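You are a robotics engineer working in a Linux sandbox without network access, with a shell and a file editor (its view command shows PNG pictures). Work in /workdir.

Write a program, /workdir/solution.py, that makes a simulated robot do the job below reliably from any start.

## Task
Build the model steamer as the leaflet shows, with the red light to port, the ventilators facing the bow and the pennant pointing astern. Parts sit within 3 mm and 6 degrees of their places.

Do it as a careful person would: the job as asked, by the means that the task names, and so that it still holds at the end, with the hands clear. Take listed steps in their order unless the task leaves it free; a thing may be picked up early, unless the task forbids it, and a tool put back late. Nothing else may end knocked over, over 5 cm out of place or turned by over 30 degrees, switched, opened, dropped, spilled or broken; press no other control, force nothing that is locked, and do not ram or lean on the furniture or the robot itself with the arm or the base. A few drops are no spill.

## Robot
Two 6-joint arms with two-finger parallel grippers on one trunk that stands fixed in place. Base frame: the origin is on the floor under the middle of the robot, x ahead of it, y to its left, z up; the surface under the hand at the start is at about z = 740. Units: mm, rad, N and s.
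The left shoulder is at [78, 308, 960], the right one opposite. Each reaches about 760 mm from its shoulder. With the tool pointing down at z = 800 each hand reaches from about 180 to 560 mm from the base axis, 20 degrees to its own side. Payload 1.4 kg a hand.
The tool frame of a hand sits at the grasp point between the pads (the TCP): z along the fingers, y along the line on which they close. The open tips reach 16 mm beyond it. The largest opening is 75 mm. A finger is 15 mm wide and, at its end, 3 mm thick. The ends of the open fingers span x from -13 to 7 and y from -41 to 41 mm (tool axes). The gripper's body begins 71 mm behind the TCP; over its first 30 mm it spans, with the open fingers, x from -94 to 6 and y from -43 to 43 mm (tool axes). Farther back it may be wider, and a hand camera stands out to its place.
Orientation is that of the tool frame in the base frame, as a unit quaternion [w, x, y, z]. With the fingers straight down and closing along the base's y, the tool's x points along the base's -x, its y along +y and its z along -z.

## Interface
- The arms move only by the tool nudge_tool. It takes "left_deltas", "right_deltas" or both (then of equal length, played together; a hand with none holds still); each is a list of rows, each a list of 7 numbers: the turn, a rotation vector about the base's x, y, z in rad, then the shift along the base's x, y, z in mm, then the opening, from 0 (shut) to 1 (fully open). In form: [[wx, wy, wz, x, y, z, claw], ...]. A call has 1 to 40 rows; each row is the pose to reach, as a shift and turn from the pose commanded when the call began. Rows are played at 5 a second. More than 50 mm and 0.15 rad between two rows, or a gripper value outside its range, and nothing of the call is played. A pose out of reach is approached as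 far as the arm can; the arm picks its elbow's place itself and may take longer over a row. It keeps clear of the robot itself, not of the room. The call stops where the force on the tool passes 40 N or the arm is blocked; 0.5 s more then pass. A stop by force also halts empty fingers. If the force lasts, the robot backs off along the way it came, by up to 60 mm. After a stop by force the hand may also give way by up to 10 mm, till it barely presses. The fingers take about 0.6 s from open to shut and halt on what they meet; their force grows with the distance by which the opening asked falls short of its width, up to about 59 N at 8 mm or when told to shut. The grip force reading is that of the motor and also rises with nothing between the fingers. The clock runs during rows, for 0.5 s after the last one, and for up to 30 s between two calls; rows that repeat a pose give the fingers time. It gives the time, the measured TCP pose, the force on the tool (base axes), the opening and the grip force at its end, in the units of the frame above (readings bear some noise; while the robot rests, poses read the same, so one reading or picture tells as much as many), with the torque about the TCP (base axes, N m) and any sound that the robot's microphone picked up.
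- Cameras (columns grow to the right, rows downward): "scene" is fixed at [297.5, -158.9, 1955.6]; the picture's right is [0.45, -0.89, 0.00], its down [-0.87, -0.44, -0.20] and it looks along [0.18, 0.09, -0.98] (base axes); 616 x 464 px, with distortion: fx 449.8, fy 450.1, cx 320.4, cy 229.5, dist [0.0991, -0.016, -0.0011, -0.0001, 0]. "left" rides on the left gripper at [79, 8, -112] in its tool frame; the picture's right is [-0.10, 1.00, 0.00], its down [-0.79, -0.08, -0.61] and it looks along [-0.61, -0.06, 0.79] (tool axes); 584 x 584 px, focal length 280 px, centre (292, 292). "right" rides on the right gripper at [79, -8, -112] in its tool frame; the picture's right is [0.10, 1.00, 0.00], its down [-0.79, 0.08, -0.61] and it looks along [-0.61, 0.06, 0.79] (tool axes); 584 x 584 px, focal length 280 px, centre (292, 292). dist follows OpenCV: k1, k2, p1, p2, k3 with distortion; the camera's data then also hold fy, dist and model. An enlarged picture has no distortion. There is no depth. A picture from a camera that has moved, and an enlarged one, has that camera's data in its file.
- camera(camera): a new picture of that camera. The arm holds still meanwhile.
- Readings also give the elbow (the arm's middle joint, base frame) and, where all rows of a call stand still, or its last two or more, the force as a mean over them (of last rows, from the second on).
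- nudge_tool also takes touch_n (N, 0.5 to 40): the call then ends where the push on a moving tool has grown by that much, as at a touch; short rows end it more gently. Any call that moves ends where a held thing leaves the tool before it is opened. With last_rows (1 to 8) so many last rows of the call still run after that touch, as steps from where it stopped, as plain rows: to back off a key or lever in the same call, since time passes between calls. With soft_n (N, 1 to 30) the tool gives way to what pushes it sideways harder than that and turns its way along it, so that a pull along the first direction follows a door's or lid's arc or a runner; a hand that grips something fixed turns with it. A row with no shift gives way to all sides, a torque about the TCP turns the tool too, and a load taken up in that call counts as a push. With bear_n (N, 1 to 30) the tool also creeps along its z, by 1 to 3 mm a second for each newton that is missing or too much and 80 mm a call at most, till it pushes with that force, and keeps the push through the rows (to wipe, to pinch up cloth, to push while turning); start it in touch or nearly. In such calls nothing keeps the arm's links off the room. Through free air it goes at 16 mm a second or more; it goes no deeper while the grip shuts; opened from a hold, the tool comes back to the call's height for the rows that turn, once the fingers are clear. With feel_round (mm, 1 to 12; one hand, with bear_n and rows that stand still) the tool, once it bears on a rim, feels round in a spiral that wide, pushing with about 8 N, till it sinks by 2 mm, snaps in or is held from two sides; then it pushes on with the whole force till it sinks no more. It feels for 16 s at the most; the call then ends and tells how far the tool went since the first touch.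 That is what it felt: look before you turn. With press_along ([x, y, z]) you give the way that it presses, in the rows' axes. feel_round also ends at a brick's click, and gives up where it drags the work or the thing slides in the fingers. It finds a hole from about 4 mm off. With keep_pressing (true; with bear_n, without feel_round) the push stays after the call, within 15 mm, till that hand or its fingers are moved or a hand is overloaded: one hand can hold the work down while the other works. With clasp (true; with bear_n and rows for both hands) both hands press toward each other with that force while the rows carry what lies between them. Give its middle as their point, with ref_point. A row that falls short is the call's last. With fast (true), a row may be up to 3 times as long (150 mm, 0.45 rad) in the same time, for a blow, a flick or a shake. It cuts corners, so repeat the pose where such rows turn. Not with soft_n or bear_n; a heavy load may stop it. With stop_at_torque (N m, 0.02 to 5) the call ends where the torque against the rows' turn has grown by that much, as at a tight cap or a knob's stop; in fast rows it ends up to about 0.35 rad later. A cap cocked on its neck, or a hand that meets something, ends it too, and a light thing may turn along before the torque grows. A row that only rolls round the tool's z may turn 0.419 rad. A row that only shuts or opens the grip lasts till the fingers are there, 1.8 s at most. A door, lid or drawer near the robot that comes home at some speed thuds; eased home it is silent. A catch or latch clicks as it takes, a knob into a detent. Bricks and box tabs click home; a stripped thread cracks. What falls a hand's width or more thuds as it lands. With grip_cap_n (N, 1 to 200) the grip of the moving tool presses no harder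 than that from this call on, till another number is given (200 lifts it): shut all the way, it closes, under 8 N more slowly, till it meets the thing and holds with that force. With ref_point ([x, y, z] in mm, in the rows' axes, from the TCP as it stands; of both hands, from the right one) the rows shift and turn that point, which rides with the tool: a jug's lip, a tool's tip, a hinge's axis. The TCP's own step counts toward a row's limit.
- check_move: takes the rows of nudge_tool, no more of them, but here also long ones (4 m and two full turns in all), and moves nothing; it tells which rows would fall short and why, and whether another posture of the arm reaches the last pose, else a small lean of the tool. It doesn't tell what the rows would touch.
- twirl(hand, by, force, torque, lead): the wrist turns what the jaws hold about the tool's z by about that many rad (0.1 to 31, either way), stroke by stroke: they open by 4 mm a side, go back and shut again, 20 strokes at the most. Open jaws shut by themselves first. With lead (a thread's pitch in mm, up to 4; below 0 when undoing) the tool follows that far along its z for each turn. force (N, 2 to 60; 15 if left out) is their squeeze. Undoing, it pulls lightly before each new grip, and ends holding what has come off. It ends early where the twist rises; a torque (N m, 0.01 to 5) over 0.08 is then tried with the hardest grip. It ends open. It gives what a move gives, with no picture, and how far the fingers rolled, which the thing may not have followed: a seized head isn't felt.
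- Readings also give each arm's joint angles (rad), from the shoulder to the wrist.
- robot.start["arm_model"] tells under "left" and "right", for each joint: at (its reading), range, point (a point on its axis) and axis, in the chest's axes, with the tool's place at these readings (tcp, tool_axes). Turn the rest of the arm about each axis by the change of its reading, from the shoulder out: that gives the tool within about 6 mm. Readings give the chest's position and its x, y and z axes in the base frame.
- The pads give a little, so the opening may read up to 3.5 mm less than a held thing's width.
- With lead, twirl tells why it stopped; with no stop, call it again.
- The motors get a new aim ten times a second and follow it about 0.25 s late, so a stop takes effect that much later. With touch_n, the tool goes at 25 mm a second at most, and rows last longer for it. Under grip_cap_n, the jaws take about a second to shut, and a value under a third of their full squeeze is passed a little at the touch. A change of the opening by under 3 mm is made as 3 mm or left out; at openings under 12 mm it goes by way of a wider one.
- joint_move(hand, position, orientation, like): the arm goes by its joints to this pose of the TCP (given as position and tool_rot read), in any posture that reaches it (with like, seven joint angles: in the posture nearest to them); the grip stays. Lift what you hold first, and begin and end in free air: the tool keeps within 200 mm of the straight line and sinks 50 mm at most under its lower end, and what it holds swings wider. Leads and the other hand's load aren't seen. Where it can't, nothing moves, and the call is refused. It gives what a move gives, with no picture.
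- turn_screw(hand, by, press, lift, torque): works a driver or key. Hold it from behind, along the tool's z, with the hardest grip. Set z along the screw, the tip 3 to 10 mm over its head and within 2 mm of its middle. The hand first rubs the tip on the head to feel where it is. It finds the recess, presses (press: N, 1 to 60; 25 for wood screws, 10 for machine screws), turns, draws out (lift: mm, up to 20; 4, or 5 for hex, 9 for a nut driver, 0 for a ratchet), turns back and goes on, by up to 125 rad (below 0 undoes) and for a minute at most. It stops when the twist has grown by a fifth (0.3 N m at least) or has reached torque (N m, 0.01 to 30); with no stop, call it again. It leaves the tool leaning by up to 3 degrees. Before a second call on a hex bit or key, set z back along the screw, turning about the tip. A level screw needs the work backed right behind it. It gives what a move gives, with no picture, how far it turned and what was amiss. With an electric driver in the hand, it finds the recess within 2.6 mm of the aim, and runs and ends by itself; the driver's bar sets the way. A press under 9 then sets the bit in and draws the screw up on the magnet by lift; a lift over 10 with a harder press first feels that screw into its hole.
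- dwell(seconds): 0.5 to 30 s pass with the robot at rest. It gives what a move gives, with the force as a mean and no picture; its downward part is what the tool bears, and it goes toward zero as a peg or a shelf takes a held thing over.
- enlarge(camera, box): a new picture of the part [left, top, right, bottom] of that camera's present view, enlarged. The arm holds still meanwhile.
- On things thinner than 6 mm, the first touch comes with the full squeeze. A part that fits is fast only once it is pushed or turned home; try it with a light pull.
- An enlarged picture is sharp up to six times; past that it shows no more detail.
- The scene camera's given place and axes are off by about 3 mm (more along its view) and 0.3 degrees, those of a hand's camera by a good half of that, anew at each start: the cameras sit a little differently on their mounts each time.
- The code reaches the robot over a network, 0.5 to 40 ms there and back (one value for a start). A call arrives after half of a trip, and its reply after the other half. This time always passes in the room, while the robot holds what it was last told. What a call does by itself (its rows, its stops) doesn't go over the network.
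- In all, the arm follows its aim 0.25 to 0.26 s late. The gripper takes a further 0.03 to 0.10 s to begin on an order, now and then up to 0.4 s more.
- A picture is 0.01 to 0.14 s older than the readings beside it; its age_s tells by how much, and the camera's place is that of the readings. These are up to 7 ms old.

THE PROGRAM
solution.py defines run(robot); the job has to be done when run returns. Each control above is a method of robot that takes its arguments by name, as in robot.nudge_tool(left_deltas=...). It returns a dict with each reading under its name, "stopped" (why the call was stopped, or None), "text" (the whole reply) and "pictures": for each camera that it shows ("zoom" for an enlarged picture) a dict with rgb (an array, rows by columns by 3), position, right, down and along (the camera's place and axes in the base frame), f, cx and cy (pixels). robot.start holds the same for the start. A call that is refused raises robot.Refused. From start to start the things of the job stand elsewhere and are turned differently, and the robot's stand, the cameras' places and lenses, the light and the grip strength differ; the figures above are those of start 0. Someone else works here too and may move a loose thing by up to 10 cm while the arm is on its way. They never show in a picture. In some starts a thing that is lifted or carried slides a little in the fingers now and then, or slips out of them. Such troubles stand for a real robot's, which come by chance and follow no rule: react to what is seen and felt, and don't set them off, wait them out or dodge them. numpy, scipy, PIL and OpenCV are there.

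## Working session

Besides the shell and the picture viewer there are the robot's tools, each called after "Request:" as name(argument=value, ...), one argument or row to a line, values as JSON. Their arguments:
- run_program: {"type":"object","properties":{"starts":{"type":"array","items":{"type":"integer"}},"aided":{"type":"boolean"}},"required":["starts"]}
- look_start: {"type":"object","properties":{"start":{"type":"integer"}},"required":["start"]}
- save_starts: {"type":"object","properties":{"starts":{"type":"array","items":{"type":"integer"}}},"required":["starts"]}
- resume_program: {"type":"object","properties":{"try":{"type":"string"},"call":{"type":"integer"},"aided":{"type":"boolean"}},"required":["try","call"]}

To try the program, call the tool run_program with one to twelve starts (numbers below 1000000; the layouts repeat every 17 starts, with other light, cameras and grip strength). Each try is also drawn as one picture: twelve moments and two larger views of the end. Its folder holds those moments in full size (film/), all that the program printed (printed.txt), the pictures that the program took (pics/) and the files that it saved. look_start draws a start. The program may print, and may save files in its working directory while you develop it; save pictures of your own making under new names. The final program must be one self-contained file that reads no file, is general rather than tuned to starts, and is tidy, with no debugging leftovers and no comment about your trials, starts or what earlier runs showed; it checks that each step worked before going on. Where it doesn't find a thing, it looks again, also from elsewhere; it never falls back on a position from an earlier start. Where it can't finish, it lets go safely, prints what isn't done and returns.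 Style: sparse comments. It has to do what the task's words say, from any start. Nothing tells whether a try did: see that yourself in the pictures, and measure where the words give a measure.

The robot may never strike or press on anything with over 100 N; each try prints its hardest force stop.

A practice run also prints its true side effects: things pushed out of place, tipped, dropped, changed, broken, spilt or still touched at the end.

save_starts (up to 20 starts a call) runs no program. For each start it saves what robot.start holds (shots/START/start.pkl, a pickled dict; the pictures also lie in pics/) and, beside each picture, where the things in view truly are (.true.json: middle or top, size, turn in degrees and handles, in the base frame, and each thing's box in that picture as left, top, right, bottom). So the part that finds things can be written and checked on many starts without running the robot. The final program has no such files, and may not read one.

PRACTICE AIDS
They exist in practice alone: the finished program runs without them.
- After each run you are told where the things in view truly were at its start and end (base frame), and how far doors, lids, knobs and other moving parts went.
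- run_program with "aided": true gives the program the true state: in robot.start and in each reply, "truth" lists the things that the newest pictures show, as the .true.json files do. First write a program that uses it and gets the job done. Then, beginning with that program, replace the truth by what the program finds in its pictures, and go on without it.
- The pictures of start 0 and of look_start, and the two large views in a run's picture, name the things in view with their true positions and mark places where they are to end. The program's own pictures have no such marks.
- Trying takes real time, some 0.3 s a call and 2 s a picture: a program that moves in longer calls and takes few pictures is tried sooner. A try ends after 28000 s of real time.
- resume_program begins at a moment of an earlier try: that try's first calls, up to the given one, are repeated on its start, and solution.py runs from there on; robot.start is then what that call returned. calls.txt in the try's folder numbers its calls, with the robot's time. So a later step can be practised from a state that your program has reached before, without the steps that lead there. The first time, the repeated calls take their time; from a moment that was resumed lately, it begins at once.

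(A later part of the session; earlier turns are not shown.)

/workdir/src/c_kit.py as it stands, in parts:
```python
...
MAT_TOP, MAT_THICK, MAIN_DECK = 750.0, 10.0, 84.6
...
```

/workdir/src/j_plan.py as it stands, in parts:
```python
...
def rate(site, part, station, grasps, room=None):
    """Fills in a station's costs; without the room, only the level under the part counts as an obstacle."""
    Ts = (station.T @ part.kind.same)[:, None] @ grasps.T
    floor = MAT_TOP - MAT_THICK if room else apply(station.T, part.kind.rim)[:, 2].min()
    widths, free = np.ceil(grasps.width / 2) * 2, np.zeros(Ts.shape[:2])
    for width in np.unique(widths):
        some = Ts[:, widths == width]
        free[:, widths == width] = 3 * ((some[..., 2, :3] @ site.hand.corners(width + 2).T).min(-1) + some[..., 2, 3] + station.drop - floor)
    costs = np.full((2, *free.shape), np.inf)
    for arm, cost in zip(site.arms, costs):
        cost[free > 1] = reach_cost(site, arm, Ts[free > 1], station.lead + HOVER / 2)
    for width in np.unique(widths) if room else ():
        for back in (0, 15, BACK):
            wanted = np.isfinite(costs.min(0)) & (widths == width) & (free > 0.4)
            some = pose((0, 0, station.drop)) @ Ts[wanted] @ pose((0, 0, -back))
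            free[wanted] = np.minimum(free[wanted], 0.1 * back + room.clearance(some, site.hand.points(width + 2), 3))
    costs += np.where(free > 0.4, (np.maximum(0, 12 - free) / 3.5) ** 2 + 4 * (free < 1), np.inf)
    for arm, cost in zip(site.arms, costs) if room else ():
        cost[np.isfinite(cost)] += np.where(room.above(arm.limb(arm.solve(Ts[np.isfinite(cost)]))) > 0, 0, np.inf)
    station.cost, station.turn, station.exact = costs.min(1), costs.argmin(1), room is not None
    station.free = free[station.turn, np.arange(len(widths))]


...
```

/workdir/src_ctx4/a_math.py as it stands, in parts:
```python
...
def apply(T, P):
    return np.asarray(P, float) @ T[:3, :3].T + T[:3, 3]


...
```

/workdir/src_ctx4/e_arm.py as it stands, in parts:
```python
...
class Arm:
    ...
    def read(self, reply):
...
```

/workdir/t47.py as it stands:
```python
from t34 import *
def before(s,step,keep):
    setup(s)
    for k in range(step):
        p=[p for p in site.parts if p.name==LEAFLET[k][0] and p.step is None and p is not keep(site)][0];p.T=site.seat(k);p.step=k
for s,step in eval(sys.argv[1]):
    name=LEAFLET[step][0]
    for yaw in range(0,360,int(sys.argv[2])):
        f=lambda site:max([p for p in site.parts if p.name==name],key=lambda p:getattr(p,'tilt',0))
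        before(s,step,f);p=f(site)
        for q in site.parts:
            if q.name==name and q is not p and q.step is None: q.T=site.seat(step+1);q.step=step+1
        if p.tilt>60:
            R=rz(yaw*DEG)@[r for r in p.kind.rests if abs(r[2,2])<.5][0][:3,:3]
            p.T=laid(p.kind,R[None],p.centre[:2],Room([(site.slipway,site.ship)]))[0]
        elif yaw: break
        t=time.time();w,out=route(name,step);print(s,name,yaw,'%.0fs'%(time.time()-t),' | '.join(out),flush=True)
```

```bash
cd /workdir && python3 - <<'E'
def sub(f,a,b,n=1):
    s=open(f).read(); assert a in s,(f,a); open(f,'w').write(s.replace(a,b) if n==0 else s.replace(a,b,n))
f='src/j_plan.py'
sub(f,"if room else apply(station.T, part.kind.rim)[:, 2].min()","if room else min(MAT_TOP, apply(station.T, part.shape.points)[:, 2].min())")
sub(f,"only the level under the part counts","only the table or the mat counts")
E
export OMP_NUM_THREADS=1 OPENBLAS_NUM_THREADS=1; (timeout 570 python3 t47.py "((12,8),(7,8))" 60 > o1.txt 2>&1 &  timeout 570 python3 t47.py "((8,10),(8,8))" 120  > o2.txt 2>&1; wait); cat o1.txt o2.txt | cut -c1-270
```

```text
12 red light 0 3s r w14 t37>37 ln-8 lee39/28 fr12/12 c34 ->[110.  -5.  91.]t0 | r w15 t67>67 ln16 lee53/11 fr12/2 c21
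7 red light 0 4s r w18 t36>36 ln-0 lee31/31 fr7/7 c42 ->[ 354. -105.    6.]t90 | r w13 t48>42 ln2 lee31/3 fr7/2 c21
7 red light 60 5s r w19 t31>2 ln1 lee18/33 fr7/10 c36 ->[ 354. -105.    6.]t90 | r w13 t48>42 ln2 lee31/3 fr7/2 c21
7 red light 120 3s r w15 t48>43 ln12 lee52/10 fr3/2 c26
7 red light 180 4s r w13 t49>42 ln2 lee28/3 fr3/2 c25
7 red light 240 7s r w19 t31>2 ln1 lee18/23 fr7/10 c36 ->[ -64. -157.    6.]t90 | r w13 t48>42 ln2 lee26/3 fr7/2 c21
7 red light 300 5s r w18 t36>36 ln-0 lee31/33 fr7/7 c42 ->[ 476. -262.   -4.]t90 | r w13 t48>42 ln2 lee22/3 fr7/2 c21
8 binnacle 0 3s l w20 t48>4 ln2 lee16/25 fr10/11 c24 ->[  70. -237.    7.]t90 | r w15 t2>90 ln0 lee42/23 fr9/12 c9
8 binnacle 120 2s l w20 t48>30 ln-8 lee17/11 fr10/10 c23 ->[-255. -195.    3.]t22 | r w15 t54>54 ln0 lee20/20 fr13/12 c5
8 binnacle 240 3s l w15 t48>48 ln-0 lee19/43 fr10/10 c27 ->[  95. -243.    7.]t90 | r w15 t2>90 ln0 lee16/23 fr9/12 c9
8 red light 0 5s r w13 t6>2 ln2 lee41/40 fr2/6 c48 ->[ 109. -248.    6.]t90 | r w15 t0>90 ln-12 lee39/5 fr11/2 c28
8 red light 120 3s r w13 t24>66 ln-2 lee5/7 fr0/0 c41
8 red light 240 6s r w13 t2>2 ln-2 lee33/26 fr3/6 c46 ->[354. -90.   6.]t90 | r w15 t0>90 ln-12 lee19/5 fr11/2 c28
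```

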